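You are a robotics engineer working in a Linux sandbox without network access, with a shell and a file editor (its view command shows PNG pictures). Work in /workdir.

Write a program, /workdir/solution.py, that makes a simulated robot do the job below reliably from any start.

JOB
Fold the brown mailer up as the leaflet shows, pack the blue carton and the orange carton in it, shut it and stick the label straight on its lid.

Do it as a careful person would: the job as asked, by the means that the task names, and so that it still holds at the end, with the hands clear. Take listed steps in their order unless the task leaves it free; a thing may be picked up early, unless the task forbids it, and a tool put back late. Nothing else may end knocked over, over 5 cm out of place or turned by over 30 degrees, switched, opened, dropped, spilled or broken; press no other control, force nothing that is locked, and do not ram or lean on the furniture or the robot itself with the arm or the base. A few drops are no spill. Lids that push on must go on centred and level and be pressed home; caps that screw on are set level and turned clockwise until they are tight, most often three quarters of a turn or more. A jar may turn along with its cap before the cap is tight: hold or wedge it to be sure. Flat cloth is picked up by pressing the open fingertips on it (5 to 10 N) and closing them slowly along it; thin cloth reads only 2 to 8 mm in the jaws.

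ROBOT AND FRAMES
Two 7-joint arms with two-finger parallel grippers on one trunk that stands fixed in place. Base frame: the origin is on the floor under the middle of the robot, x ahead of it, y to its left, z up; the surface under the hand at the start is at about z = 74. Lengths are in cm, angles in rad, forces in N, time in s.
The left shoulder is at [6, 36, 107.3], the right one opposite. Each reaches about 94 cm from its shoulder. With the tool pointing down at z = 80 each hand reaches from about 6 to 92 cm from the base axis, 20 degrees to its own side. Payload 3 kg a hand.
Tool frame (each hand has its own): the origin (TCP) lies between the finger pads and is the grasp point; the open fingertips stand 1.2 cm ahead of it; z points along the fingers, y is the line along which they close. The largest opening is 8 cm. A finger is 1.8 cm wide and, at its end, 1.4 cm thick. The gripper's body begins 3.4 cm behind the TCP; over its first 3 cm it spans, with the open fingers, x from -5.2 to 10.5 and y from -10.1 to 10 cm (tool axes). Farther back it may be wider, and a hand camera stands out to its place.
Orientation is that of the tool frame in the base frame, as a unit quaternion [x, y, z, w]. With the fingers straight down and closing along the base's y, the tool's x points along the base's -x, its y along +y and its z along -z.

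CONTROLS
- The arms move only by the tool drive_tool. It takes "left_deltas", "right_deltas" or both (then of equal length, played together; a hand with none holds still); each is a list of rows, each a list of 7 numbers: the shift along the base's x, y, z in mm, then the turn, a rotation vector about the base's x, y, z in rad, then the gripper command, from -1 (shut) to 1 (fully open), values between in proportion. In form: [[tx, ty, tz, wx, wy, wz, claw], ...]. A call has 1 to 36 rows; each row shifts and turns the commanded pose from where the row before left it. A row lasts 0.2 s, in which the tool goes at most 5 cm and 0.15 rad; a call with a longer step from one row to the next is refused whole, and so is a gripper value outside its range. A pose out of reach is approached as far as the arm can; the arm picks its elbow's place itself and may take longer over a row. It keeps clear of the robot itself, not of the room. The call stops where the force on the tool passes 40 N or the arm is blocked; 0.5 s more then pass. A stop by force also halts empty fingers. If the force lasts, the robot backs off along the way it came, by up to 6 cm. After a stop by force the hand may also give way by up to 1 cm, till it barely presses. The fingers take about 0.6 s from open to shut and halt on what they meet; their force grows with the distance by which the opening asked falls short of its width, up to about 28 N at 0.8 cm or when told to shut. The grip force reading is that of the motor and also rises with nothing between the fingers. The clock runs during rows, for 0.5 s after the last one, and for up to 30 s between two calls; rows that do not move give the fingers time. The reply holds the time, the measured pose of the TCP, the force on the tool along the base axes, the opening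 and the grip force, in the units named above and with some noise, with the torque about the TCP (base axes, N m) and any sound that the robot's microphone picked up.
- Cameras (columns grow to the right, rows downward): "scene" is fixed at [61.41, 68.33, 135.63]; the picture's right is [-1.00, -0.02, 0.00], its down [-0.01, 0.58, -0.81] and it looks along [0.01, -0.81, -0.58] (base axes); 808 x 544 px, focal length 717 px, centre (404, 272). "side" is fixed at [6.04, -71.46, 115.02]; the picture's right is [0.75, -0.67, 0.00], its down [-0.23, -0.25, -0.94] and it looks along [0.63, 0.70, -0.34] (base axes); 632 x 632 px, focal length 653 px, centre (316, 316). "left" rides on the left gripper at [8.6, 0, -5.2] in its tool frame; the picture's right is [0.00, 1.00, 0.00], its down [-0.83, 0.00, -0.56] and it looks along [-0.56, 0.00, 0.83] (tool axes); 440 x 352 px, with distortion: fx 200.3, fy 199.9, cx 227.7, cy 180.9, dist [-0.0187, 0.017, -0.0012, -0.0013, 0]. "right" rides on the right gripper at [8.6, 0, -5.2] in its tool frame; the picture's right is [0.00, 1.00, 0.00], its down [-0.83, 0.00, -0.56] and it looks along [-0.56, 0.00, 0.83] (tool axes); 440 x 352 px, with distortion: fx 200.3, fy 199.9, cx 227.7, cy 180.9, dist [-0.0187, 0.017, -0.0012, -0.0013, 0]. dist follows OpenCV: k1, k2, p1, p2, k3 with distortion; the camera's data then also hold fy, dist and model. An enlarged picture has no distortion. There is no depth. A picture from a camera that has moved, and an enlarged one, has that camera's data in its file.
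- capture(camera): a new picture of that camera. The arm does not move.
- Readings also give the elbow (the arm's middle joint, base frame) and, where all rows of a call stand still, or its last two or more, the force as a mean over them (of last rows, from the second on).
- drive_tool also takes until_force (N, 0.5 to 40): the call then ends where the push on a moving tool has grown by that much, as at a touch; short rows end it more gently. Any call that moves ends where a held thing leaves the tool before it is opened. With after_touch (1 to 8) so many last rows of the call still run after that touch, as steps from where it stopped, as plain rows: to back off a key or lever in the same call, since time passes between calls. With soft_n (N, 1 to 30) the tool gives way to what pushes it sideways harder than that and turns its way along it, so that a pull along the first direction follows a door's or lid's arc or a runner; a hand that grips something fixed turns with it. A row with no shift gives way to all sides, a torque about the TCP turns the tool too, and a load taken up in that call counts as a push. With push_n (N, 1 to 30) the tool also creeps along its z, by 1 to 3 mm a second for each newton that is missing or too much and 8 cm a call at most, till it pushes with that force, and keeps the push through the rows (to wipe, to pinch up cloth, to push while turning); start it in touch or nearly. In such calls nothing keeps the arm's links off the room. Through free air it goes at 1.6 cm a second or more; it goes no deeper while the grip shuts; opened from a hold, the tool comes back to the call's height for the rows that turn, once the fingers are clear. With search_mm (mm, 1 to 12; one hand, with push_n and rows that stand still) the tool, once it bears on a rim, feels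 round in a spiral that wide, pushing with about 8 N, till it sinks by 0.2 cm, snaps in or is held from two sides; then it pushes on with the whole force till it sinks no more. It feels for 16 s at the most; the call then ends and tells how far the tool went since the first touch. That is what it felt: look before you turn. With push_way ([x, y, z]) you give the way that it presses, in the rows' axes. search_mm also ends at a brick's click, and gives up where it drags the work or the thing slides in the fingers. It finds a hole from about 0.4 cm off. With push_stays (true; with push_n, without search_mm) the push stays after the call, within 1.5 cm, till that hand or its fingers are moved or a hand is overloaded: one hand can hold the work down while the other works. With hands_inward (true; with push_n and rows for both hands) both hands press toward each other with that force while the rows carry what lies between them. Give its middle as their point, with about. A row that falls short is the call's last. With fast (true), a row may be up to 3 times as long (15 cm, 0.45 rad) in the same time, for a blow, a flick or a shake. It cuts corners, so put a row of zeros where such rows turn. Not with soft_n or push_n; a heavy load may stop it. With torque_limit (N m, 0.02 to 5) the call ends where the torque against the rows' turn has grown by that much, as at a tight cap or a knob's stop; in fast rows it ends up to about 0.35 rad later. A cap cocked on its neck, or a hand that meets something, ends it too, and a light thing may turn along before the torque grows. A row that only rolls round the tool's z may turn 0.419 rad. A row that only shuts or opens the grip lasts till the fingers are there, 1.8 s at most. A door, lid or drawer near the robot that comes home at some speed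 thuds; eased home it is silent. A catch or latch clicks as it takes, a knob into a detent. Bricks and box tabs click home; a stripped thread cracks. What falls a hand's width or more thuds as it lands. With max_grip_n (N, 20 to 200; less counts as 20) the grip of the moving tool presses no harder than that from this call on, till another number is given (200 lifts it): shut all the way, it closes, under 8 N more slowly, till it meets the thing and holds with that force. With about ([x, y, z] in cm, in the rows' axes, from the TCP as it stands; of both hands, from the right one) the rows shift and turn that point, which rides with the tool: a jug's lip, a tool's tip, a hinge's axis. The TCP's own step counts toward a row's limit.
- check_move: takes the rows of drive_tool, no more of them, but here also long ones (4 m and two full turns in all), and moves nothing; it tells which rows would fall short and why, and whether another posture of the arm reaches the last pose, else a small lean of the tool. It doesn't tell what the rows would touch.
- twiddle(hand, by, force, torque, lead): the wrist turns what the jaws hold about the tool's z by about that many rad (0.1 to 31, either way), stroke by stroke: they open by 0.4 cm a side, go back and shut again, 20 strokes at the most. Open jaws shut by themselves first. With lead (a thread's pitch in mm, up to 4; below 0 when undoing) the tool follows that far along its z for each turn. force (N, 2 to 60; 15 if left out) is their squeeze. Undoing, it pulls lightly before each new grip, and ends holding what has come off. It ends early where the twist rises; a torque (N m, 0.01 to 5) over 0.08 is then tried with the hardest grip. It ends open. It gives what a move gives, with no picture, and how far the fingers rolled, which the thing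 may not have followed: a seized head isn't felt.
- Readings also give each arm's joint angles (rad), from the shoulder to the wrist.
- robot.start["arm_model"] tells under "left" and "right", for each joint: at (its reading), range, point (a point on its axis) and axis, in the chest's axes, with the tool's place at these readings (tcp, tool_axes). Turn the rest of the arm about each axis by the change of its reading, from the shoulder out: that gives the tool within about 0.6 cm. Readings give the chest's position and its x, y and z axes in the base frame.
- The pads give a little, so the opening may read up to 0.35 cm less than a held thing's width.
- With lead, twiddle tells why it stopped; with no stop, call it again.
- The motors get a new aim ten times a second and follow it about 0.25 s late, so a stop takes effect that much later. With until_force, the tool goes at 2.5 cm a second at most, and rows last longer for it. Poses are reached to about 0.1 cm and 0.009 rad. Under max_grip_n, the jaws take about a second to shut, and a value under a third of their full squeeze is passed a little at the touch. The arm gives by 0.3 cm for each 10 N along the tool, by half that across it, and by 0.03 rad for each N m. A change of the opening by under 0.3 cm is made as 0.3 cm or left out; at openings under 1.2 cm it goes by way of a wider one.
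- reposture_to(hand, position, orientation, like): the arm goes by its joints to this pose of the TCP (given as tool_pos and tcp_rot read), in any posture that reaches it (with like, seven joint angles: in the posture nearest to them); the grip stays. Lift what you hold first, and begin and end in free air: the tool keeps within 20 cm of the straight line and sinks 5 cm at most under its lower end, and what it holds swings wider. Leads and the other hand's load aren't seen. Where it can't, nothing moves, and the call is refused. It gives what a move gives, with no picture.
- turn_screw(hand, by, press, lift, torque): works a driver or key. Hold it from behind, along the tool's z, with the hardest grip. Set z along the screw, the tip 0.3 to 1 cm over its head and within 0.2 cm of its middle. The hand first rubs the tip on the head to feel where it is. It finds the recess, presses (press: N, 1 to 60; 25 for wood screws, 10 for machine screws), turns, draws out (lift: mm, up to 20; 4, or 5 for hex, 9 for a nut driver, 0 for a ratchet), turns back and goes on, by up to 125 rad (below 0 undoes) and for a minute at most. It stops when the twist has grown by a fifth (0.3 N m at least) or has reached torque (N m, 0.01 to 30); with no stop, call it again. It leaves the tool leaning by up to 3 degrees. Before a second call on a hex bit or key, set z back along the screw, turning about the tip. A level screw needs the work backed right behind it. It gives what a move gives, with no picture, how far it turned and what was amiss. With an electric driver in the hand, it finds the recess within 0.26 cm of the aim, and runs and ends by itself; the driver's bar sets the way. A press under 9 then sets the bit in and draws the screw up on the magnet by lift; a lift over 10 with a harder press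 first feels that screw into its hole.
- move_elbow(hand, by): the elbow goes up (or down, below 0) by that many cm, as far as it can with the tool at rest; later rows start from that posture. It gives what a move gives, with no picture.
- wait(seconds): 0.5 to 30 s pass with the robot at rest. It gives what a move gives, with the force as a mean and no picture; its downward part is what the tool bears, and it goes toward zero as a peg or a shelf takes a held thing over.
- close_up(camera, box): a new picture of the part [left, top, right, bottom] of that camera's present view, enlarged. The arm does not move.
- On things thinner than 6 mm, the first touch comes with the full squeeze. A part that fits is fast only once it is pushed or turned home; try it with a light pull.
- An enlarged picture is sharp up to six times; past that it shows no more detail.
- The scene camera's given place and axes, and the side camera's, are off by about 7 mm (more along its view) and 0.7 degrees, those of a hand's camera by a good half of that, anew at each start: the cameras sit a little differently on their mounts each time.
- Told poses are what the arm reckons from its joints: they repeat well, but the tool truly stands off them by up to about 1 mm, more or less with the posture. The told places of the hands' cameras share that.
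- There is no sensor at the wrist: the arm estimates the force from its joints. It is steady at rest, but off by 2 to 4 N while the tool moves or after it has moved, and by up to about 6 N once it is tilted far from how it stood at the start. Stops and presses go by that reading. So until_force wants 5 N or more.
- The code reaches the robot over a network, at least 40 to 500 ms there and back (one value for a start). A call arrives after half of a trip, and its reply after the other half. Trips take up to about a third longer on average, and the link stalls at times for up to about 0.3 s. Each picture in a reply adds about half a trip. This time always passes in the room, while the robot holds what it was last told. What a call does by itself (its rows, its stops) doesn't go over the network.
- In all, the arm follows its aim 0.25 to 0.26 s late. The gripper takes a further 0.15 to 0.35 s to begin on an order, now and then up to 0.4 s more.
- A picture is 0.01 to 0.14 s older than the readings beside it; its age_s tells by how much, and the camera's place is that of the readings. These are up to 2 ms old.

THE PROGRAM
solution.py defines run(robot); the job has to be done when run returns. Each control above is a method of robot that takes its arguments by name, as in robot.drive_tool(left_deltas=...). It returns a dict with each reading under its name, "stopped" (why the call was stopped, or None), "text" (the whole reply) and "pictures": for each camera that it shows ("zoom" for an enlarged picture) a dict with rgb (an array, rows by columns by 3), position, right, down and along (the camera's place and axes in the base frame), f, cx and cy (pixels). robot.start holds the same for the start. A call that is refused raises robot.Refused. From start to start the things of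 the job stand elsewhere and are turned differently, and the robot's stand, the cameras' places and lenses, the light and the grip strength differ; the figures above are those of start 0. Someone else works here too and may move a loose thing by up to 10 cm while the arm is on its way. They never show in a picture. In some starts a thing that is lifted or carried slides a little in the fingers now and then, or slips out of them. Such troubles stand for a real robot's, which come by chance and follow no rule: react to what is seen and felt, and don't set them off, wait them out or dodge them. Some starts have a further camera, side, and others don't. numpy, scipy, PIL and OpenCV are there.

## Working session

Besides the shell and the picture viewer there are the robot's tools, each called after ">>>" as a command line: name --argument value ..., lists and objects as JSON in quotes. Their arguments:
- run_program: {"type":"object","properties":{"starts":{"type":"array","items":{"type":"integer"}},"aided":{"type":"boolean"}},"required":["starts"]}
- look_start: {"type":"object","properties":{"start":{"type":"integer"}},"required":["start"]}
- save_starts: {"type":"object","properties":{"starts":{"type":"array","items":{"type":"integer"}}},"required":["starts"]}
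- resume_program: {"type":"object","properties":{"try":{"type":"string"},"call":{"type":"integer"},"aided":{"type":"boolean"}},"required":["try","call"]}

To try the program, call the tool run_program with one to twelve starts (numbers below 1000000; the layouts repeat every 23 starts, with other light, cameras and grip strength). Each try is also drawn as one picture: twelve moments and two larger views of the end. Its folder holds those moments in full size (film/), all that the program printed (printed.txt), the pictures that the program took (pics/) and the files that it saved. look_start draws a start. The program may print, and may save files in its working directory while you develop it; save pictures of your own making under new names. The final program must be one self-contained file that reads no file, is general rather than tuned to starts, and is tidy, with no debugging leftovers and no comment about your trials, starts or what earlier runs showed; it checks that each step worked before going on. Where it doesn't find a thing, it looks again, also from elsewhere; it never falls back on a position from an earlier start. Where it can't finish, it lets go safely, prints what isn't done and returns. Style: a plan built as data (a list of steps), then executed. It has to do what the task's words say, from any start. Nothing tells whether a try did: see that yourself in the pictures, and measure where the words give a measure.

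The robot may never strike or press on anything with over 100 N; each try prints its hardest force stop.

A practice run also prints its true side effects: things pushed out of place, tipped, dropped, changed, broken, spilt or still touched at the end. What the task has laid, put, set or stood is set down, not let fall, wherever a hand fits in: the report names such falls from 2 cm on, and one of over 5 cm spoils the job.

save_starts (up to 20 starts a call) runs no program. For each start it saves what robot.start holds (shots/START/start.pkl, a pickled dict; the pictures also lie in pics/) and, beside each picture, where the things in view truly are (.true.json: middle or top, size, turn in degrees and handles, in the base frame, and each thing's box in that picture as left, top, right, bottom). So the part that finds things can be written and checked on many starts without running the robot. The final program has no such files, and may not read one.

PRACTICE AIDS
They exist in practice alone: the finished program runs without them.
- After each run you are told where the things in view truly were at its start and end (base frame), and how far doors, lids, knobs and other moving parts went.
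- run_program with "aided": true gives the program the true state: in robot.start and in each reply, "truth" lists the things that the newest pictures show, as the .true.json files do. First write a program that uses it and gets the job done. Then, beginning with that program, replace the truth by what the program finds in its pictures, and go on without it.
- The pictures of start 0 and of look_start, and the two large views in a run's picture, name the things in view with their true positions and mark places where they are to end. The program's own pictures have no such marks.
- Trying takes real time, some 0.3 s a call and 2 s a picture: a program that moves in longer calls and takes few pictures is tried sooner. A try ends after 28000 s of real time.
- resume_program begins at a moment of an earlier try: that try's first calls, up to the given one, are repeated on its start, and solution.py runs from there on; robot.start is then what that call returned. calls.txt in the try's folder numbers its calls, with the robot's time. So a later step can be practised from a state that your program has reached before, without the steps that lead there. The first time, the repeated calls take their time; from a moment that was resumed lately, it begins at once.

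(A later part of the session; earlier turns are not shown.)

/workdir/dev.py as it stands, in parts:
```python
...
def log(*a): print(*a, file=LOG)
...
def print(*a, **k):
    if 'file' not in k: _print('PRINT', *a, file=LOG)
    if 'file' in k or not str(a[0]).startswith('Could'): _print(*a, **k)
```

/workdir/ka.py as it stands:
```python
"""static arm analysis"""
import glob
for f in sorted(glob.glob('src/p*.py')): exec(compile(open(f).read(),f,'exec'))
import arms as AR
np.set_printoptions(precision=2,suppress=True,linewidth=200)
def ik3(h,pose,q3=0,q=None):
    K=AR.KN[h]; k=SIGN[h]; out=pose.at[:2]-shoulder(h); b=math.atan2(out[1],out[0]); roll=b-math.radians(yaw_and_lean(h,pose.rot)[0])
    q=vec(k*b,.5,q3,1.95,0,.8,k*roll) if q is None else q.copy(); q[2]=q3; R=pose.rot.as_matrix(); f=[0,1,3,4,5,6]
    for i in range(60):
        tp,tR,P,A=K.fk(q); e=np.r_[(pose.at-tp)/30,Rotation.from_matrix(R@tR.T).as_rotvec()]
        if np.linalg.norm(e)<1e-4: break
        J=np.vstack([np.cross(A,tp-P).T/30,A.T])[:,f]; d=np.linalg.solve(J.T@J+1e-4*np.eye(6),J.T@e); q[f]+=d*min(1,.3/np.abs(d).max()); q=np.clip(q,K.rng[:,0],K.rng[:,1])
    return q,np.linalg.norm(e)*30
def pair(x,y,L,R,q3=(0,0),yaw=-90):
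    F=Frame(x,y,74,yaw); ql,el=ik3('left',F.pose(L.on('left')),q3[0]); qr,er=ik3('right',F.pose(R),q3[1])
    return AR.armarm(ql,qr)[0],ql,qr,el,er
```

```bash
cd /workdir; sed -n 296,338p src/p8.py; cat dev.py
```

```text
        cage, route = choose_slide(self.box, self.places["edge"], room_left(self.obstacles))

        def poses(states, slack):
            holds = {hand: in_nook(states, *hold, slack) for hand, hold in cage.items()}
            return {hand: [hold._replace(at=at) for at in hold.at] for hand, hold in holds.items()}

        self.arms.move({hand: [pose.shifted(z=17), pose.shifted(z=9)] for hand, (pose,) in poses(route[:1], 0.9).items()})
        self.confirm(*cage)
        landing = poses([self.box], 0.9)
        self.arms.move({hand: [pose.shifted(z=0.55)] for hand, (pose,) in landing.items()}, 12)
        rises = {}
        for hand, (pose,) in landing.items():
            self.arms.feel(hand, pose.shifted(z=-0.55), 0.6)
            rises[hand] = max(self.arms.pose(hand).at[2] - pose.at[2], 0.04) + SOLE_CLEARANCE
            self.arms.move({hand: [pose.shifted(z=rises[hand])]})
        if max(rises.values()) > 0.8 * CARD + SOLE_CLEARANCE:
            raise Trouble("a finger has landed on the mailer")
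        self.arms.move({hand: [pose.shifted(z=rises[hand]) for pose in way + poses(route[-1:], 0.7)[hand]]
                        for hand, way in poses(route, 0.2).items()}, 8)
        self.box.update(route[-1])

    def fold_front(self):
        """Fold the overhanging front wall well past upright, so that it springs back to upright."""
        hand, fold = "right" if self.box["y"] > 0 else "left", self.box.get("front", 0)
        rest, start = on_card(1.5, 1.5, stance(180, back=26)), ramp(fold - 12)
        self.move(hand, [start.shifted(10, -6, 16), start.shifted(0, -6, 10)],
                  [rest.shifted(10, 0, 14), rest.shifted(z=5)])
        self.hold_down(OTHER[hand], rest, 20)
        self.move(hand, [start.shifted(y=-4), start], speed=15)
        self.box.update({"front": 85, "left front ear": -15, "right front ear": -15})
        self.move(hand, [ramp(angle) for angle in steps(fold, 140, 10)], speed=8)
        self.arms.press(hand, 24, 7)
        self.arms.ease_off(hand, 1.5)
        self.move(hand, [self.here(hand).shifted(0, -1.5, 1.5), ramp(80).shifted(0, -3, 6)], speed=12)
        self.arms.ease_off(OTHER[hand])

    def raise_back(self):
        """Tilt the mailer by its front wall, get a finger under the lid, and raise the back wall."""
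        grip, start = wall_grip(3, self.box["front"]), behind_lid(26)
        self.take_wall("left", grip, [Pose(vec(25, 14, 16), stance(), 0), start.shifted(7, 0, 4)])
        self.move("left", [grip.turned(about(Y, tilt), 20 * X) for tilt in (6, 12, 17)],
                  [start.shifted(x=6)], speed=8, dwell=0.4)
        self.box.update({"back": 42, "lid": 5, "left wing": 0, "right wing": 5})

# ======================================================== development hooks (never in the final file)
import pickle, base64, zlib, sys, time, traceback
np.set_printoptions(precision=2, suppress=True, linewidth=220)
TRACE = open('trace.pk', 'wb')
LOG = open('log.txt', 'w', buffering=1)
def log(*a): print(*a, file=LOG)
LONG = {'front': 'front wall', 'back': 'back wall', 'lid': 'lid', 'tuck': 'tuck flap'}
SHORT = {'front': 'fw', 'back': 'bw', 'lid': 'l', 'tuck': 'tf'}
for _s in HANDS:
    for _k, _v, _a in (('front ear',) * 2 + ('fe',), ('back ear',) * 2 + ('be',), ('outer', 'outer wall', 'o'), ('top', 'wall top', 't'), ('inner', 'inner wall', 'i'), ('wing', 'lid wing', 'w')):
        LONG[f'{_s} {_k}'] = f'{_s} {_v}'; SHORT[f'{_s} {_k}'] = _s[0].upper() + _a
class Spy:
    def __init__(s, robot):
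        s.r, s.start, s.Refused, s.n, s.truth, s.said, s.pics = robot, robot.start, robot.Refused, 0, {}, {}, []
        s.note(robot.start)
    def note(s, r):
        s.t = r.get('t', getattr(s, 't', 0))
        for t in r.get('truth') or []: s.truth[t['name'].replace('brown mailer ', '')] = dict(t, t=s.t)
    def folds(s): return {k: s.truth[v]['now'] for k, v in LONG.items() if v in s.truth}
    def state(s, name, z=74):
        t = s.truth[name]; return dict(x=t['centre'][0], y=t['centre'][1], z=z, yaw=t['yaw'])
    def __getattr__(s, name):
        f = getattr(s.r, name)
        def g(**kw):
            s.n += 1; fr = sys._getframe(1); where = []
            while fr:
                if isinstance(fr.f_locals.get('self'), Job) and fr.f_code.co_name not in ('move', 'capture', '<listcomp>', '<dictcomp>'): where.append(f'{fr.f_code.co_name}:{fr.f_lineno}')
                fr = fr.f_back
            try: r = f(**kw)
            except s.Refused as e: log(s.n, 'REFUSED', where[:2], e); raise
            s.note(r); txt = ''
            pickle.dump(dict(n=s.n, where=where, kw=kw, r={k: v for k, v in r.items() if k not in ('pictures', 'truth', 'text')}), TRACE); TRACE.flush()
            if name in ('capture', 'close_up'): s.pics.append((kw['camera'], next(iter(r['pictures'].values())), s.n))
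            else:
                for h in HANDS:
                    if h + '_deltas' in kw or kw.get('hand') == h or np.linalg.norm(r[h + '_ft_force']) > 8:
                        txt += f" {h[0].upper()}{np.round(r[h + '_ft_force']).astype(int).tolist()}w{r[h + '_grip_width']:.1f}".replace(', ', ',')
            now = {SHORT[k]: round(v) for k, v in s.folds().items()}
            for k, a in (('brown mailer', 'M'), ('blue carton', 'B'), ('orange carton', 'O'), ('label', 'Lb')):
                if k in s.truth:
                    m = s.truth[k]; now[a] = f"({m['centre'][0]},{m['centre'][1]},{m['centre'][2] - 74:.1f},{m['yaw']:.0f}" + (f",t{m['tilt']}" if m.get('tilt') else '') + ')'
            ch = ' '.join(f'{k}={v}' for k, v in now.items() if s.said.get(k, 0) != v); s.said = now
            short = [l for l in r['text'].split('\n') if 'out of reach' in l]
            if txt or ch or name not in ('capture', 'close_up'):
                log(f"{s.n} {s.t:.0f}s {'<'.join(where[:2])}{txt} {ch}", *([f"STOP {r['stopped']}"] if r['stopped'] else []), *short, *([f"HEARD {r['heard']}"] if r.get('heard') else []))
            if r['stopped'] and ('its limit' in r['stopped'] or 'blocked' in r['stopped']) and CFG.get('stoppics', 1):
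                for c in ('scene', 'side'):
                    with suppress(s.Refused): s.r.capture(camera=c); s.n += 1
            return r
        return g
def err(s, t, per=360): return vec(s['x'] - t['x'], s['y'] - t['y'], wrap(s['yaw'] - t['yaw'], per))
def save(name, **d): open(name, 'wb').write(zlib.compress(pickle.dumps(d), 1))

class Dev(Job):
    def dump(s, tag, **more):
        r = s.robot; save(f'{tag}_{r.n:03d}.pk', pics=r.pics, truth=r.truth, mounts=s.mounts, step=getattr(s, 'title', ''), reading={k: v for k, v in s.arms.reading.items() if k != 'pictures'}, **more); r.pics = []
    def capture(s, camera):
        t0 = s.robot.t; view = Job.capture(s, camera)
        if sys._getframe(1).f_code.co_name in ('pick_inside', 'find_again', 'see_label'): s.dump('cap', expected=dict(s.box), cartons=s.cartons, label=s.label, t0=t0, where=sys._getframe(1).f_code.co_name)
        return view
    def survey(s):
        try: Job.survey(s)
        finally: s.dump('survey')
        r = s.robot
        if 'brown mailer' in r.truth:
            log('SURVEY box', err(s.box, r.state('brown mailer')), *[err(s.cartons[c], r.state(c + ' carton'), 180) for c in s.cartons if c + ' carton' in r.truth], 'label', err(s.label, r.state('label')) if 'label' in r.truth else None)
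        log('  site', s.places['edge'], 'bench', s.places['bench']['x'])
    def confirm(s, *hands):
        r = s.robot; r.pics = []; expected = dict(s.box); t0 = r.t
        try: Job.confirm(s, *hands)
        finally:
            s.dump('conf', expected=expected, found=dict(s.box), t0=t0)
        if r.truth.get('brown mailer', {}).get('t', -1) >= t0:
            e = err(s.box, r.state('brown mailer'))
            if np.abs(e / [.3, .3, 1.5]).max() > 1: log('CONFIRM err', e)
            if CFG.get('truth', 0) and np.abs(e[:2]).max() > 1: raise Trouble('the mailer has moved')
    def look(s):
        r = s.robot; expected = dict(s.box); r.pics = []; t0 = r.t
        try: Job.look(s)
        finally:
            if CFG.get('scene', 1): s.capture('scene')
            s.dump('look', expected=expected, found=dict(s.box), t0=t0)
        if 'brown mailer' in r.truth:
            folds = {k: v for k, v in r.folds().items() if r.truth[LONG[k]]['t'] >= t0}; true = {**r.state('brown mailer'), **folds}
            def show(k): d = s.box.get(k, 0) - true[k]; return f"{SHORT[k]}={true[k]:.0f}" + (f"({d:+.0f})" if abs(d) > 4 and not CFG.get('truth', 0) else '')
            log('LOOK', f'{r.t:.0f}s err', err(s.box, true), ' '.join(show(k) for k in folds if abs(true[k] - s.shown.get(k, 0)) > 2.5 or abs(s.box.get(k, 0) - true[k]) > 6)); s.shown = {**s.shown, **folds}
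            if CFG.get('truth', 0): s.box.update(true)
        else: log('LOOK', f'{r.t:.0f}s', ' '.join(f'{SHORT.get(k, k)}={v:.{int(k in "xy")}f}' for k, v in s.box.items() if k not in s.locked and k != 'z' and (k in 'xy' or abs(v - s.shown.get(k, 0)) > 2.5))); s.shown = dict(s.box)
    shown = {}
    if CFG.get('truth', 0):
        def is_packed(s, c): return np.abs(Frame(**s.box).local_point(vec(*s.robot.truth[c + ' carton']['centre'])) - [0, 0, 1.4]).clip(0).dot([1 / 9, 1 / 5, 1]) < 1.3
        def label_is_on(s): return 'label' in s.robot.truth and np.linalg.norm(Frame(**s.box).local_point(vec(*s.robot.truth['label']['centre'])) - [3, 0, 5.6]) < 2
def run(robot):
    spy = Spy(robot)
    if 'left_tool_pos' not in spy.start: spy.start = {**robot.wait(seconds=.5), 'pictures': {}}
    job = Dev(spy); plan = make_plan(job); first = 0
    if 'state' in CFG:
        st = pickle.loads(zlib.decompress(base64.b64decode(CFG['state']))); first = st['step']; spy.n = st['n'] + 1; spy.truth = {**st['truth'], **spy.truth}
        spy.said = {}; job.__dict__.update(st['job']); job.clicks_before = dict.fromkeys(getattr(job, 'clicked', job.clicks_before), -1)
        if 'site' in st['job']: job.places = dict(edge=job.site, bench=job.bench, packing=job.bench, closing=job.closing); job.clicks_before = {h: -1 for h in job.clicked}; job.packed = set(list(CARTON_SLOTS)[:max(first - 12, 0)])
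        job.title = 'resume'; job.look()
        if 'after' in CFG: exec(CFG['after'], globals(), dict(job=job))
    for number, step in list(enumerate(plan))[first:CFG.get('upto', 99)]:
        job.title = step.title; log(f'== {number} {step.title} (call {spy.n})')
        save(f'state_{number:02d}.pk', step=number, n=spy.n, truth=spy.truth, job={k: v for k, v in job.__dict__.items() if k not in ('robot', 'arms', 'views')}, aim={h: tuple(p) for h, p in job.arms.aim.items()})
        try: carry_out(job, step._replace(tries=min(step.tries, CFG.get('tries', 99)) if step.tries <= 3 else step.tries))
        except Trouble as trouble:
            log('GAVE UP', step.title, trouble); print('GAVE UP', step.title, trouble); return
        except Exception: log(traceback.format_exc()); print('CRASH'); return
    save(f'state_{number + 1:02d}.pk', step=number + 1, n=spy.n, truth=spy.truth, job={k: v for k, v in job.__dict__.items() if k not in ('robot', 'arms', 'views')}, aim={h: tuple(p) for h, p in job.arms.aim.items()})
    log('END', spy.t); print('END')
_print = print
def print(*a, **k):
    if 'file' not in k: _print('PRINT', *a, file=LOG)
    if 'file' in k or not str(a[0]).startswith('Could'): _print(*a, **k)
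```

```bash
cd /workdir; python3 - <<'E'
import re
for s in (225,228):
    on=False
    print('#######',s)
    for l in open(f'runs/082_start{s}/log.txt'):
        if l.startswith('=='):
            m=re.match(r'== (\d+)',l)
            on = m and 5<=int(m[1])<=8
        if on: print(l.rstrip()[:190])
E
```

```text
####### 225
== 5 raise the back wall (call 70)
71 132s take_wall:1163<raise_back:1416 L[0,1,1]w6.0 R[-2,0,-5]w0.0
73 135s take_wall:1165<raise_back:1416 L[-2,1,0]w2.0
74 136s take_wall:1166<raise_back:1416 L[-2,1,0]w0.3 M=(60.2,8.0,0.2,-92)
75 138s raise_back:1417 L[0,1,1]w0.3 R[-1,-1,-5]w0.0 fw=82 Lo=4 Lt=2 Li=1 M=(60.2,8.9,5.4,-92,t18)
76 140s raise_back:1420 R[-2,-2,-6]w0.0
77 142s raise_back:1422 L[-2,2,4]w0.3 fw=89 Lo=2 Lt=1 Rw=2 M=(60.0,8.2,1.5,-92,t15)
78 144s raise_back:1423 L[-2,1,2]w3.0 fw=86 Lo=1 M=(60.0,8.3,1.6,-92,t14)
79 147s raise_back:1424 L[-1,2,1]w8.0 M=(59.9,8.5,1.6,-92,t13)
80 149s raise_back:1425 L[-1,2,3]w8.0 M=(59.8,8.5,1.6,-92,t13)
81 151s raise_back:1426 L[1,2,3]w8.0 bw=5 l=4 Rw=7 M=(59.9,8.6,1.1,-91,t10) STOP stopped in row 8 (left hand): the force on the tool changed by as much as was asked; the commanded pose now l
82 153s raise_back:1427 L[1,4,15]w8.0 bw=14 l=7 Rw=24 M=(60.0,8.6,0.1,-91)
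83 158s raise_back:1428 L[1,4,16]w8.0 R[4,-3,-5]w0.0 bw=82 l=8 Rw=21
84 162s raise_back:1429 L[1,4,15]w8.0 R[0,-1,-5]w0.0 bw=39 l=1 Rw=10
85 164s raise_back:1430 L[1,1,0]w8.0
86 171s go_home:1125<look:1225 L[-1,-1,0]w8.0 R[1,2,-2]w8.0
LOOK 171s err [-0.1   0.02  0.18] bw=39 Rw=10
== 6 fold the back wall up (call 88)
89 180s fold_back:1436 L[0,0,2]w8.0 R[0,0,-6]w0.0
91 181s land:1156<hold_down:1152 L[-1,1,2]w8.0
92 183s land:1157<hold_down:1152 L[-1,2,4]w8.0 Lo=0 Lt=0 Li=0 M=(60.0,8.6,0.2,-91) STOP stopped in row 4 (left hand): the force on the tool changed by as much as was asked; the commanded pos
93 185s land:1158<hold_down:1152 L[-7,2,20]w8.0
94 192s fold_back:1440 L[-6,2,19]w8.0 R[0,0,6]w0.0 bw=139 l=11 Lbe=-4 Rbe=-4 M=(60.0,8.6,0.1,-91)
95 200s fold_back:1441 L[-6,2,20]w8.0 R[8,-1,4]w0.0 bw=150 l=3 Lbe=-35 Rbe=-35 Ro=1 M=(59.9,8.6,0.1,-91)
96 202s fold_back:1441 L[-6,2,20]w8.0 R[8,-1,3]w0.0 bw=151 Lbe=-39 Rbe=-39
97 207s fold_back:1442 L[-5,3,19]w8.0 R[1,1,-6]w0.0 bw=89 Lbe=-18 Rbe=-18 M=(59.9,8.6,0.2,-91)
98 209s fold_back:1444 L[0,1,1]w8.0
99 215s go_home:1125<look:1225 L[-1,0,0]w8.0 R[0,0,-5]w8.0
100 216s go_home:1133<look:1225 R[1,-1,-3]w8.0
LOOK 216s err [-0.08 -0.09 -0.2 ] bw=89 Lbe=-18 Rbe=-18
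== 7 draw the mailer to the bench (call 102)
== 8 fold the right ears in (call 102)
103 223s fold_ears:1459 L[0,1,2]w8.0 R[-1,-1,-4]w8.0
105 224s land:1156<hold_down:1152 L[0,0,1]w8.0
106 226s land:1157<hold_down:1152 L[0,1,2]w8.0  STOP stopped in row 5 (left hand): the force on the tool changed by as much as was asked; the commanded pose now lies on the row's line, as fa
107 228s land:1158<hold_down:1152 L[-5,1,16]w8.0
108 230s fold_ears:1463 L[-5,3,16]w8.0 R[4,-10,4]w8.0 bw=64 Lbe=-14 Lt=1 Li=2 Rbe=-50 Ro=0 Rw=8 M=(60.0,8.8,0.8,-91,t2)
109 238s fold_ears:1464 L[-5,3,16]w8.0 R[-1,1,-2]w8.0 fw=82 bw=74 l=21 Lt=0 Li=0 Rbe=-25 M=(60.0,8.8,0.2,-91)
110 239s fold_ears:1464 L[-5,3,16]w8.0 R[-1,1,-2]w8.0
111 242s fold_ears:1466 L[-5,4,16]w8.0 R[0,1,-4]w8.0
112 244s fold_ears:1468 L[-3,2,16]w8.0 R[0,3,-1]w0.0 M=(60.1,8.8,0.2,-91)
113 252s fold_ears:1469 L[-3,2,15]w8.0 R[1,-1,-2]w0.0 fw=86 Rfe=146 Rbe=-24 M=(60.2,8.7,0.2,-91)
114 253s fold_ears:1469 L[-3,2,15]w8.0 R[1,-1,-2]w0.0
115 256s fold_ears:1470 L[-3,2,16]w8.0 R[0,1,-4]w0.0 Rfe=85
116 258s fold_ears:1472 L[0,1,0]w8.0
117 262s go_home:1125<look:1225 L[-1,1,1]w8.0 R[-1,1,-3]w8.0
LOOK 262s err [-0.05  0.2   0.59] Lbe=-14 Rfe=85 Rbe=-24
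120 269s fold_ears:1459 L[-1,2,0]w8.0 R[-1,0,-4]w8.0
122 272s land:1156<hold_down:1152 L[0,1,2]w8.0
123 273s land:1157<hold_down:1152 L[0,0,2]w8.0  STOP stopped in row 4 (left hand): the force on the tool changed by as much as was asked; the commanded pose now lies on the row's line, as fa
124 275s land:1158<hold_down:1152 L[-6,0,16]w8.0 M=(60.2,8.7,0.1,-91)
125 277s fold_ears:1463 L[-3,-2,15]w8.0 R[0,-2,0]w8.0 Lbe=-4 Rfe=114 Rbe=-4 Ro=1 Rw=55 M=(60.9,8.8,0.2,-89)
126 285s fold_ears:1464 L[-4,-2,16]w8.0 R[-1,1,-2]w8.0 fw=73 bw=60 l=31 Lbe=-10 Rfe=85 Rbe=-10 Rw=47 M=(59.9,8.6,0.2,-92)
127 286s fold_ears:1464 L[-4,-2,15]w8.0 R[-1,1,-2]w8.0
128 289s fold_ears:1466 L[-4,-2,16]w8.0 R[1,2,-3]w8.0
129 291s fold_ears:1468 L[-3,-3,15]w8.0 R[-2,0,-4]w0.0
130 299s fold_ears:1469 L[-3,-2,15]w8.0 R[0,-1,-3]w0.0 fw=75 Rfe=138 Rbe=-12
131 301s fold_ears:1469 L[-2,-2,15]w8.0 R[0,-1,-3]w0.0
132 304s fold_ears:1470 L[-4,-2,18]w8.0 R[2,0,-4]w0.0 Rfe=85
133 305s fold_ears:1472 L[-1,1,-1]w8.0 Lbe=-11
134 309s go_home:1125<look:1225 L[-1,0,-1]w8.0 R[0,4,-3]w8.0
135 311s go_home:1133<look:1225 R[2,0,-3]w8.0
LOOK 311s err [-0.1   0.12  0.37] Lbe=-11 Rbe=-12 Rw=47
138 318s fold_ears:1459 L[0,0,1]w8.0 R[-1,-1,-3]w8.0
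140 320s land:1156<hold_down:1152 L[-1,2,3]w8.0
141 322s land:1157<hold_down:1152 L[-1,2,4]w8.0  STOP stopped in row 4 (left hand): the force on the tool changed by as much as was asked; the commanded pose now lies on the row's line, as f
142 323s land:1158<hold_down:1152 L[-6,2,18]w8.0
143 326s fold_ears:1463 L[-4,2,15]w8.0 R[2,-7,-2]w8.0 bw=70 Lbe=-12 Lo=2 Rfe=94 Rbe=-15 Ro=0 Rw=119 M=(59.9,8.6,0.4,-92,t2)
144 334s fold_ears:1464 L[-5,2,16]w8.0 R[-1,0,-1]w8.0 fw=69 bw=63 l=27 Lo=0 Rfe=85 Rbe=144 Rw=66 M=(59.8,8.6,0.2,-92)
145 335s fold_ears:1464 L[-5,2,15]w8.0 R[-1,0,-1]w8.0
146 338s fold_ears:1466 L[-5,2,16]w8.0 R[0,1,0]w8.0 Rbe=84 Ro=1 M=(59.9,8.6,0.2,-92)
147 340s fold_ears:1468 L[-5,2,16]w8.0 R[-2,3,-4]w0.0
148 348s fold_ears:1469 L[-5,2,16]w8.0 R[1,1,-3]w0.0 fw=73 Rfe=144
149 350s fold_ears:1469 L[-5,2,16]w8.0 R[1,1,-3]w0.0
150 353s fold_ears:1470 L[-5,2,16]w8.0 R[1,1,-3]w0.0 Rfe=85
151 354s fold_ears:1472 L[-2,1,1]w8.0
152 359s go_home:1125<look:1225 L[-2,1,0]w8.0 R[-1,2,-4]w8.0
LOOK 359s err [-0.12  0.12  0.18] Rbe=84 Rw=66
####### 228
== 5 raise the back wall (call 42)
43 83s take_wall:1163<raise_back:1416 L[0,0,1]w6.0 R[0,0,1]w0.0
45 85s take_wall:1165<raise_back:1416 L[1,0,0]w1.9
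46 86s take_wall:1166<raise_back:1416 L[1,0,0]w0.3 fw=87 M=(55.7,-7.7,0.2,-90)
47 89s raise_back:1417 L[0,0,0]w0.3 R[-1,-1,0]w0.0 fw=82 Lo=4 Lt=2 Li=2 M=(55.7,-6.8,5.4,-90,t18)
48 90s raise_back:1420 R[-1,-1,1]w0.0 M=(55.7,-6.9,5.4,-90,t18)
49 92s raise_back:1422 L[0,0,2]w0.3 fw=89 Lo=1 Lt=1 Rw=2 M=(55.5,-7.5,1.6,-90,t15)
50 94s raise_back:1423 L[0,0,0]w3.0 fw=86 M=(55.5,-7.5,1.6,-90,t14)
51 97s raise_back:1424 L[0,0,0]w8.0 M=(55.4,-7.3,1.6,-90,t14)
52 99s raise_back:1425 L[0,0,1]w8.0
53 101s raise_back:1426 L[1,0,2]w8.0 bw=6 l=4 Rw=8 M=(55.5,-7.2,1.0,-90,t9) STOP stopped in row 8 (left hand): the force on the tool changed by as much as was asked; the commanded pose now l
54 103s raise_back:1427 L[-1,4,15]w8.0 bw=15 l=7 Rw=25 M=(55.6,-7.2,0.1,-89)
55 108s raise_back:1428 L[-1,4,15]w8.0 R[1,-1,1]w0.0 bw=84 Rw=19
56 112s raise_back:1429 L[-1,4,16]w8.0 R[-1,0,1]w0.0 bw=40 l=1 Rw=10 M=(55.6,-7.3,0.1,-89)
57 113s raise_back:1430 L[0,-1,-1]w8.0
58 120s go_home:1125<look:1225 L[0,0,-1]w8.0 R[-1,0,0]w8.0 Li=1
LOOK 120s err [-0.03 -0.   -0.23] bw=40 Rw=10
== 6 fold the back wall up (call 60)
61 129s fold_back:1436 L[1,0,2]w8.0 R[0,-2,2]w0.0
63 130s land:1156<hold_down:1152 L[-1,-1,0]w8.0
64 132s land:1157<hold_down:1152 L[0,0,1]w8.0 Lo=0 Lt=0 Li=0 M=(55.6,-7.2,0.2,-89) STOP stopped in row 5 (left hand): the force on the tool changed by as much as was asked; the commanded pos
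65 134s land:1158<hold_down:1152 L[-6,1,20]w8.0
66 141s fold_back:1440 L[-4,1,19]w8.0 R[-3,0,10]w0.0 bw=139 l=11 Lbe=-4 Li=1 Rbe=-4 M=(55.6,-7.3,0.1,-89)
67 148s fold_back:1441 L[-5,1,20]w8.0 R[7,-2,8]w0.0 bw=150 l=3 Lbe=-35 Rbe=-35 Ro=1 M=(55.3,-7.3,0.1,-90)
68 151s fold_back:1441 L[-5,1,20]w8.0 R[7,-2,7]w0.0 bw=151 Lbe=-39 Rbe=-39
69 156s fold_back:1442 L[-4,1,20]w8.0 R[-1,1,1]w0.0 bw=89 Lbe=-17 Rbe=-17 M=(55.3,-7.3,0.2,-90)
70 157s fold_back:1444 L[1,-1,1]w8.0 Li=0
71 163s go_home:1125<look:1225 L[0,-1,0]w8.0 R[0,0,1]w8.0 Ro=0
LOOK 163s err [ 0.1  -0.07 -0.15] bw=89 Lbe=-17 Rbe=-17
== 7 draw the mailer to the bench (call 73)
== 8 fold the right ears in (call 73)
74 170s fold_ears:1459 L[1,-1,2]w8.0 R[-1,-1,1]w8.0
76 171s land:1156<hold_down:1152 L[1,-1,1]w8.0
77 173s land:1157<hold_down:1152 L[-2,0,2]w8.0  STOP stopped in row 5 (left hand): the force on the tool changed by as much as was asked; the commanded pose now lies on the row's line, as fa
78 174s land:1158<hold_down:1152 L[-6,1,16]w8.0
79 177s fold_ears:1463 L[-2,-1,16]w8.0 R[-1,-2,3]w8.0 Lbe=-4 Rbe=-4 Ro=1 Rw=54 M=(55.9,-7.3,0.2,-89)
80 186s fold_ears:1464 L[-2,-1,16]w8.0 R[0,-1,1]w8.0 fw=84 bw=60 l=31 Lbe=-10 Rbe=-9 Rw=47 M=(55.8,-7.3,0.2,-89)
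81 187s fold_ears:1464 L[-2,-1,16]w8.0 R[0,-1,1]w8.0
82 190s fold_ears:1466 L[-2,-1,16]w8.0 R[1,-2,0]w8.0
83 192s fold_ears:1468 L[-3,-1,16]w8.0 R[-2,-1,0]w0.0
84 200s fold_ears:1469 L[-1,-2,17]w8.0 R[1,-1,1]w0.0 fw=83 Lbe=-11 Rfe=151 Rbe=-12 Ro=0 M=(56.0,-7.3,0.2,-88)
85 201s fold_ears:1469 L[-1,-2,17]w8.0 R[1,-1,2]w0.0
86 204s fold_ears:1470 L[0,-1,16]w8.0 R[0,-1,0]w0.0 Rfe=88
87 205s fold_ears:1472 L[1,0,1]w8.0
88 209s go_home:1125<look:1225 L[0,-2,1]w8.0 R[-1,-2,0]w8.0
LOOK 209s err [ 0.05  0.14 -0.14] Lbe=-11 Rfe=88 Rbe=-12 Rw=47
91 216s fold_ears:1459 L[-1,-2,1]w8.0 R[0,0,0]w8.0
93 217s land:1156<hold_down:1152 L[1,-1,1]w8.0
94 218s land:1157<hold_down:1152 L[1,0,2]w8.0  STOP stopped in row 4 (left hand): the force on the tool changed by as much as was asked; the commanded pose now lies on the row's line, as far
95 220s land:1158<hold_down:1152 L[-3,1,16]w8.0
96 222s fold_ears:1463 L[-3,0,17]w8.0 R[-1,-4,1]w8.0 bw=65 Lbe=-12 Lo=1 Lt=1 Li=1 Rw=117 M=(56.0,-7.2,0.5,-88,t2)
97 231s fold_ears:1464 L[-3,1,16]w8.0 R[1,-1,0]w8.0 fw=77 bw=63 l=25 Lo=0 Lt=0 Li=0 Rbe=146 Rw=66 M=(56.0,-7.3,0.2,-88)
98 233s fold_ears:1464 L[-3,1,16]w8.0 R[0,-1,0]w8.0
99 235s fold_ears:1466 L[-2,1,16]w8.0 R[-2,-1,0]w8.0 Rbe=86
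100 237s fold_ears:1468 L[-4,1,18]w8.0 R[0,-1,1]w0.0
101 245s fold_ears:1469 L[-2,0,16]w8.0 R[-1,-1,0]w0.0 Rfe=144
102 247s fold_ears:1469 L[-2,0,16]w8.0 R[0,-1,0]w0.0
103 249s fold_ears:1470 L[-2,0,16]w8.0 R[0,-1,1]w0.0 Rfe=88
104 250s fold_ears:1472 L[1,0,0]w8.0
105 254s go_home:1125<look:1225 L[-1,-1,0]w8.0 R[1,0,1]w7.9
LOOK 254s err [ 0.08  0.11 -0.17] Rbe=86(-7) Rw=66
```

```bash
cd /workdir; cat gx.py; cat t50.py; cat src/p2.py; python3 - <<'E'
import re,glob
for d in sorted(glob.glob('runs/082_*')+glob.glob('runs/081_*')+glob.glob('runs/078_*')):
    st={}; step=None; out=[]
    for l in open(d+'/log.txt'):
        m=re.match(r'== (\d+)',l)
        if m: step=int(m[1])
        if l[0].isdigit():
            for k,v in re.findall(r' (\w+)=(-?\d+)\b',l): st[k]=int(v)
            if step in (8,9) and 'fold_ears' in l and ('land:1158' in l or 'land:' in l and 'STOP' not in l and 0): pass
            if step in(8,9) and re.search(r'fold_ears:\d+ ',l):
                out.append((step,re.search(r'fold_ears:(\d+)',l)[1],{k:st.get(k) for k in('bw','l','Rw','Lw','Rbe','Lbe')}))
    if not out: continue
    base=int(out[0][1])
    print(d[5:], ' | '.join(f"{s}:{int(n)-base} "+','.join(str(v) for v in o.values()) for s,n,o in out if int(n)-base in (0,4)))
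E
```

```text
from dry import *
import ka
def gaps(state,R=None,L=None,lim=9,skip=('tip',)):
    ang={SHORT[k]:v for k,v in state.items()}; B=geom.box(ang)+[geom.bx('table',(-45,45),(-45,50),(0,3))]; out=[]
    Hs=[geom.hand(t,*q) for t,q in(('L',L and L.on('left')),('R',R)) if q is not None]
    for H in Hs:
        for a in H:
            if not any(k in a.name for k in skip): out+=[(round(float(geom.dist(a,b)),2),a.name,b.name) for b in B]
    if len(Hs)==2: out+=[(round(float(geom.dist(a,b)),2),a.name,b.name) for a in Hs[0] for b in Hs[1]]
    return sorted(out)
from gx import *
def st(b,l,e): return {'front':86,'back':b,'lid':l,'left back ear':e,'right back ear':e,'right wing':8,'left front ear':-15,'right front ear':-15}
p=behind_lid(147); print(p.at,gaps(st(143,8,-14),p,ON_FLAP,skip=('tip',))[:5])
for x,reach in ((6.5,4.4),(5.5,4.4),(4.5,4.4)):
  for b,l,e in ((143,0,-14),(152,0,-42)):
    q=touching(*on_wall(1,b,x,reach),p.rot); print(x,b,q.at,[g for g in gaps(st(b,l,e),q,ON_FLAP) if g[1][0]=='R' or g[2][0]=='R'][:5])
print(yaw_and_lean('right',p.rot), p.rot.apply(Z), on_wall(1,148,0,4)[1])
# ---------------------------------------------------------------- shapes of the things

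CARD = 0.3
CARTON = (4.6, 6.8, 2.2)
LABEL = (5.0, 7.5)
FEEDER_HEIGHT = 7.5
FEEDER_EDGE = -1.35  # where the feeder begins under the label

Panel = namedtuple("Panel", "parent hinge axis corners")


def prism(outline, low, high):
    return np.array([(x, y, z) for z in (low, high) for x, y in outline], float)


def rectangle(left, right, front, back):
    return [(left, front), (right, front), (right, back), (left, back)]


def cut_blank():
    """The mailer's convex panels as they lie flat, each hinged to an earlier one."""
    panels = {}

    def add(name, parent, hinge, axis, outline):
        panels[name] = Panel(parent, vec(*hinge, CARD / 2), vec(*axis, 0), prism(outline, 0, CARD))

    add("floor", None, (0, 0), (1, 0), rectangle(-8.87, 8.87, -5.42, 5.42))
    add("front", "floor", (0, -5.42), (-1, 0), rectangle(-8.55, 8.55, -10.7, -5.42))
    add("back", "floor", (0, 5.42), (1, 0), rectangle(-8.55, 8.55, 5.42, 10.7))
    add("lid", "back", (0, 10.7), (1, 0), rectangle(-7.75, 7.75, 10.7, 21.15))
    tuck = [(7.25, 21.15), (7.25, 23.6), (7.07, 24.5), (6.58, 25.23), (5.85, 25.72), (4.95, 25.9)]
    add("tuck", "lid", (0, 21.15), (1, 0), [(s * x, y) for s in (1, -1) for x, y in tuck])
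    ear = [(8.55, 5.7), (13.15, 5.7), (13.55, 6.1), (13.55, 8.9), (11, 10.4), (8.55, 10.5)]
    wing = [(7.75, 20.65), (12.1, 19.05), (12.1, 15.5), (11.1, 13.6), (9.35, 11.6), (7.75, 10.8)]
    inner = [(14.83, -5.2), (20.1, -4.85), (20.1, 4.85), (14.83, 5.2)]
    for side, s in SIGN.items():
        for name, parent, hinge, outline in (
                ("front ear", "front", 8.55, [(x, -y) for x, y in ear]),
                ("back ear", "back", 8.55, ear),
                ("outer", "floor", 8.87, rectangle(8.87, 14.07, -5.55, 5.55)),
                ("top", f"{side} outer", 14.07, rectangle(14.07, 14.83, -5.2, 5.2)),
                ("inner", f"{side} top", 14.83, inner),
                ("wing", "lid", 7.75, wing)):
            add(f"{side} {name}", parent, (s * hinge, 0), (0, -s), [(s * x, y) for x, y in outline])
    return panels


PANELS = cut_blank()


def mailer_solids(state):
    """The corners of every panel in the base frame; the state holds the folds by name."""
    frame = Frame(state["x"], state["y"], state["z"], state["yaw"])
    placed = {None: (frame.turn.as_matrix(), frame.origin)}
    solids = []
    for name, panel in PANELS.items():
        turn, origin = placed[panel.parent]
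        fold = cv2.Rodrigues(panel.axis * math.radians(state.get(name, 0)))[0]
        turn, origin = turn @ fold, origin + turn @ (panel.hinge - fold @ panel.hinge)
        placed[name] = turn, origin
        solids.append(panel.corners @ turn.T + origin)
    return solids


def block(width, length, height):
    """The solids function of a plain block that stands on its frame's origin."""
    corners = prism(rectangle(-width / 2, width / 2, -length / 2, length / 2), 0, height)
    return lambda state: [Frame(**state).point(corners)]


078_start197 8:0 90,0,7,None,-31,-31 | 8:4 90,0,9,None,-31,-31 | 8:0 90,0,8,None,-31,-31 | 8:4 74,0,10,None,-52,-26 | 8:0 76,0,10,None,-32,-26 | 8:4 76,0,9,None,-36,-24 | 9:0 76,-1,11,None,95,-25 | 9:4 77,-1,11,-1,95,-23
078_start198 8:0 90,0,7,None,-31,-31 | 8:4 78,0,8,None,-58,-30 | 8:0 78,0,8,None,-31,-30 | 8:4 78,0,8,None,-42,-24 | 8:0 75,-1,-14,None,-23,-19 | 8:4 76,-1,-21,None,-45,-19 | 9:0 71,-1,-14,None,97,-18 | 9:4 75,-1,-14,None,97,-18
078_start199 8:0 90,1,7,None,-31,-31 | 8:4 78,1,7,None,-53,-30 | 8:0 78,0,7,None,-32,-30 | 8:4 78,0,6,None,-42,-27 | 8:0 75,-1,-14,None,-25,-23 | 8:4 75,-1,-15,None,-31,-23
078_start200 8:0 90,1,8,None,-29,-29 | 8:4 90,1,8,None,-29,-29 | 8:0 90,1,8,None,-29,-29 | 8:4 75,1,9,None,-59,-27 | 8:0 77,-1,9,None,-31,-27 | 8:4 77,-1,-1,None,-32,-26
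078_start205 8:0 91,1,7,1,-32,-32 | 8:4 78,1,8,1,-55,-31 | 8:0 80,0,8,1,-32,-31 | 8:4 80,0,8,1,-54,-29 | 8:0 82,-1,8,1,-32,-29 | 8:4 82,-1,8,1,-55,-28
078_start206 8:0 90,0,7,None,-30,-30 | 8:4 73,0,-2,None,-31,-26 | 8:0 73,0,-2,None,-29,-26 | 8:4 67,0,-2,None,-26,-25 | 8:0 68,-2,-2,None,-21,-23 | 8:4 75,-2,-2,None,-22,-23 | 9:0 78,-1,-2,None,88,-23 | 9:4 78,-1,-2,-2,88,-22
078_start207 8:0 89,1,7,1,-27,-27 | 8:4 89,1,-1,1,-27,-27 | 8:0 89,1,-1,1,-27,-27 | 8:4 72,1,-2,1,-26,-24 | 8:0 73,-1,-2,1,-25,-24 | 8:4 69,-1,-5,1,-60,-21
078_start214 8:0 91,0,8,None,-33,-33 | 8:4 91,0,9,None,-33,-33 | 8:0 91,0,9,None,-33,-33 | 8:4 79,0,9,None,-59,-32 | 8:0 79,1,9,None,-33,-32 | 8:4 79,1,8,None,-33,-30
078_start216 8:0 89,0,7,None,-31,-31 | 8:4 72,0,-2,None,-51,-28 | 8:0 73,0,-2,None,-32,-28 | 8:4 70,0,-5,None,-71,-26 | 8:0 73,-1,-2,None,-29,-13 | 8:4 68,-1,-5,None,-69,-13
078_start217 8:0 90,1,6,None,-32,-32 | 8:4 78,1,8,None,-56,-30 | 8:0 78,0,8,None,-32,-30 | 8:4 78,0,8,None,-56,-28 | 8:0 82,-1,8,None,-32,-28 | 8:4 78,-1,8,None,-64,-27
078_start218 8:0 88,1,8,None,-25,-25 | 8:4 72,1,8,None,-51,-21 | 8:0 73,0,8,None,-25,-21 | 8:4 73,0,11,None,-60,-18 | 8:0 76,0,11,None,-32,-18 | 8:4 70,0,-17,None,-72,-19
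081_start199 8:0 87,1,10,1,-16,-16 | 8:4 79,1,7,1,-14,-16 | 9:0 81,0,7,0,83,-16 | 9:4 78,0,7,0,83,-16
081_start203 8:0 85,1,10,None,-12,-12 | 8:4 73,1,9,None,-10,-12 | 9:0 78,1,9,None,86,-12 | 9:4 78,1,9,None,86,-12
082_start219 8:0 86,1,10,None,-14,-14 | 8:4 75,1,10,None,-12,-14 | 9:0 79,1,9,None,85,-14 | 9:4 76,1,9,None,85,-14
082_start220 8:0 86,1,9,None,-13,-13 | 8:4 76,1,9,None,-11,-13 | 9:0 79,1,9,None,83,-13 | 9:4 76,1,9,None,83,-13
082_start221 8:0 86,1,10,1,-12,-12 | 8:4 73,1,9,1,-12,-12 | 9:0 78,1,9,1,86,-12 | 9:4 77,1,9,0,86,-12
082_start222 8:0 78,1,9,1,-5,-5 | 8:4 73,1,9,1,-5,-5 | 9:0 72,1,9,1,86,-5 | 9:4 72,1,9,1,86,-5
082_start223 8:0 85,1,10,None,-12,-12 | 8:4 73,1,9,None,-12,-12 | 9:0 78,1,9,None,86,-12 | 9:4 76,1,9,None,86,-12
082_start224 8:0 85,1,9,1,-12,-12 | 8:4 74,1,9,1,-12,-12 | 9:0 78,1,9,0,85,-12 | 9:4 76,1,9,0,85,-12
082_start225 8:0 89,3,10,None,-18,-18 | 8:4 64,3,8,None,-50,-14 | 8:0 74,21,8,None,-24,-14 | 8:4 74,21,55,None,-4,-4 | 8:0 60,31,47,None,-12,-11 | 8:4 70,31,119,None,-15,-12 | 9:0 63,27,66,None,84,-12 | 9:4 65,27,66,None,84,-11
082_start226 8:0 88,1,9,None,-20,-20 | 8:4 88,1,13,None,-19,-16 | 8:0 76,-1,7,None,3,-15 | 8:4 75,-1,7,None,3,-15 | 9:0 78,-1,7,None,88,-15 | 9:4 76,-1,7,-1,88,-15
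082_start227 8:0 86,1,10,0,-14,-14 | 8:4 73,1,9,0,-13,-14 | 9:0 79,1,9,0,86,-14 | 9:4 76,1,9,0,86,-14
082_start228 8:0 89,3,10,None,-17,-17 | 8:4 89,3,54,None,-4,-4 | 8:0 60,31,47,None,-12,-11 | 8:4 65,31,117,None,-12,-12 | 9:0 63,25,66,None,86,-12 | 9:4 65,25,66,None,86,-12
082_start229 8:0 86,1,9,0,-17,-17 | 8:4 78,1,8,0,-13,-17 | 9:0 80,0,8,0,84,-17 | 9:4 77,0,8,0,84,-17
082_start230 8:0 86,1,10,None,-12,-12 | 8:4 74,1,10,None,-11,-12 | 9:0 79,1,10,None,84,-12 | 9:4 76,1,10,None,84,-12
```

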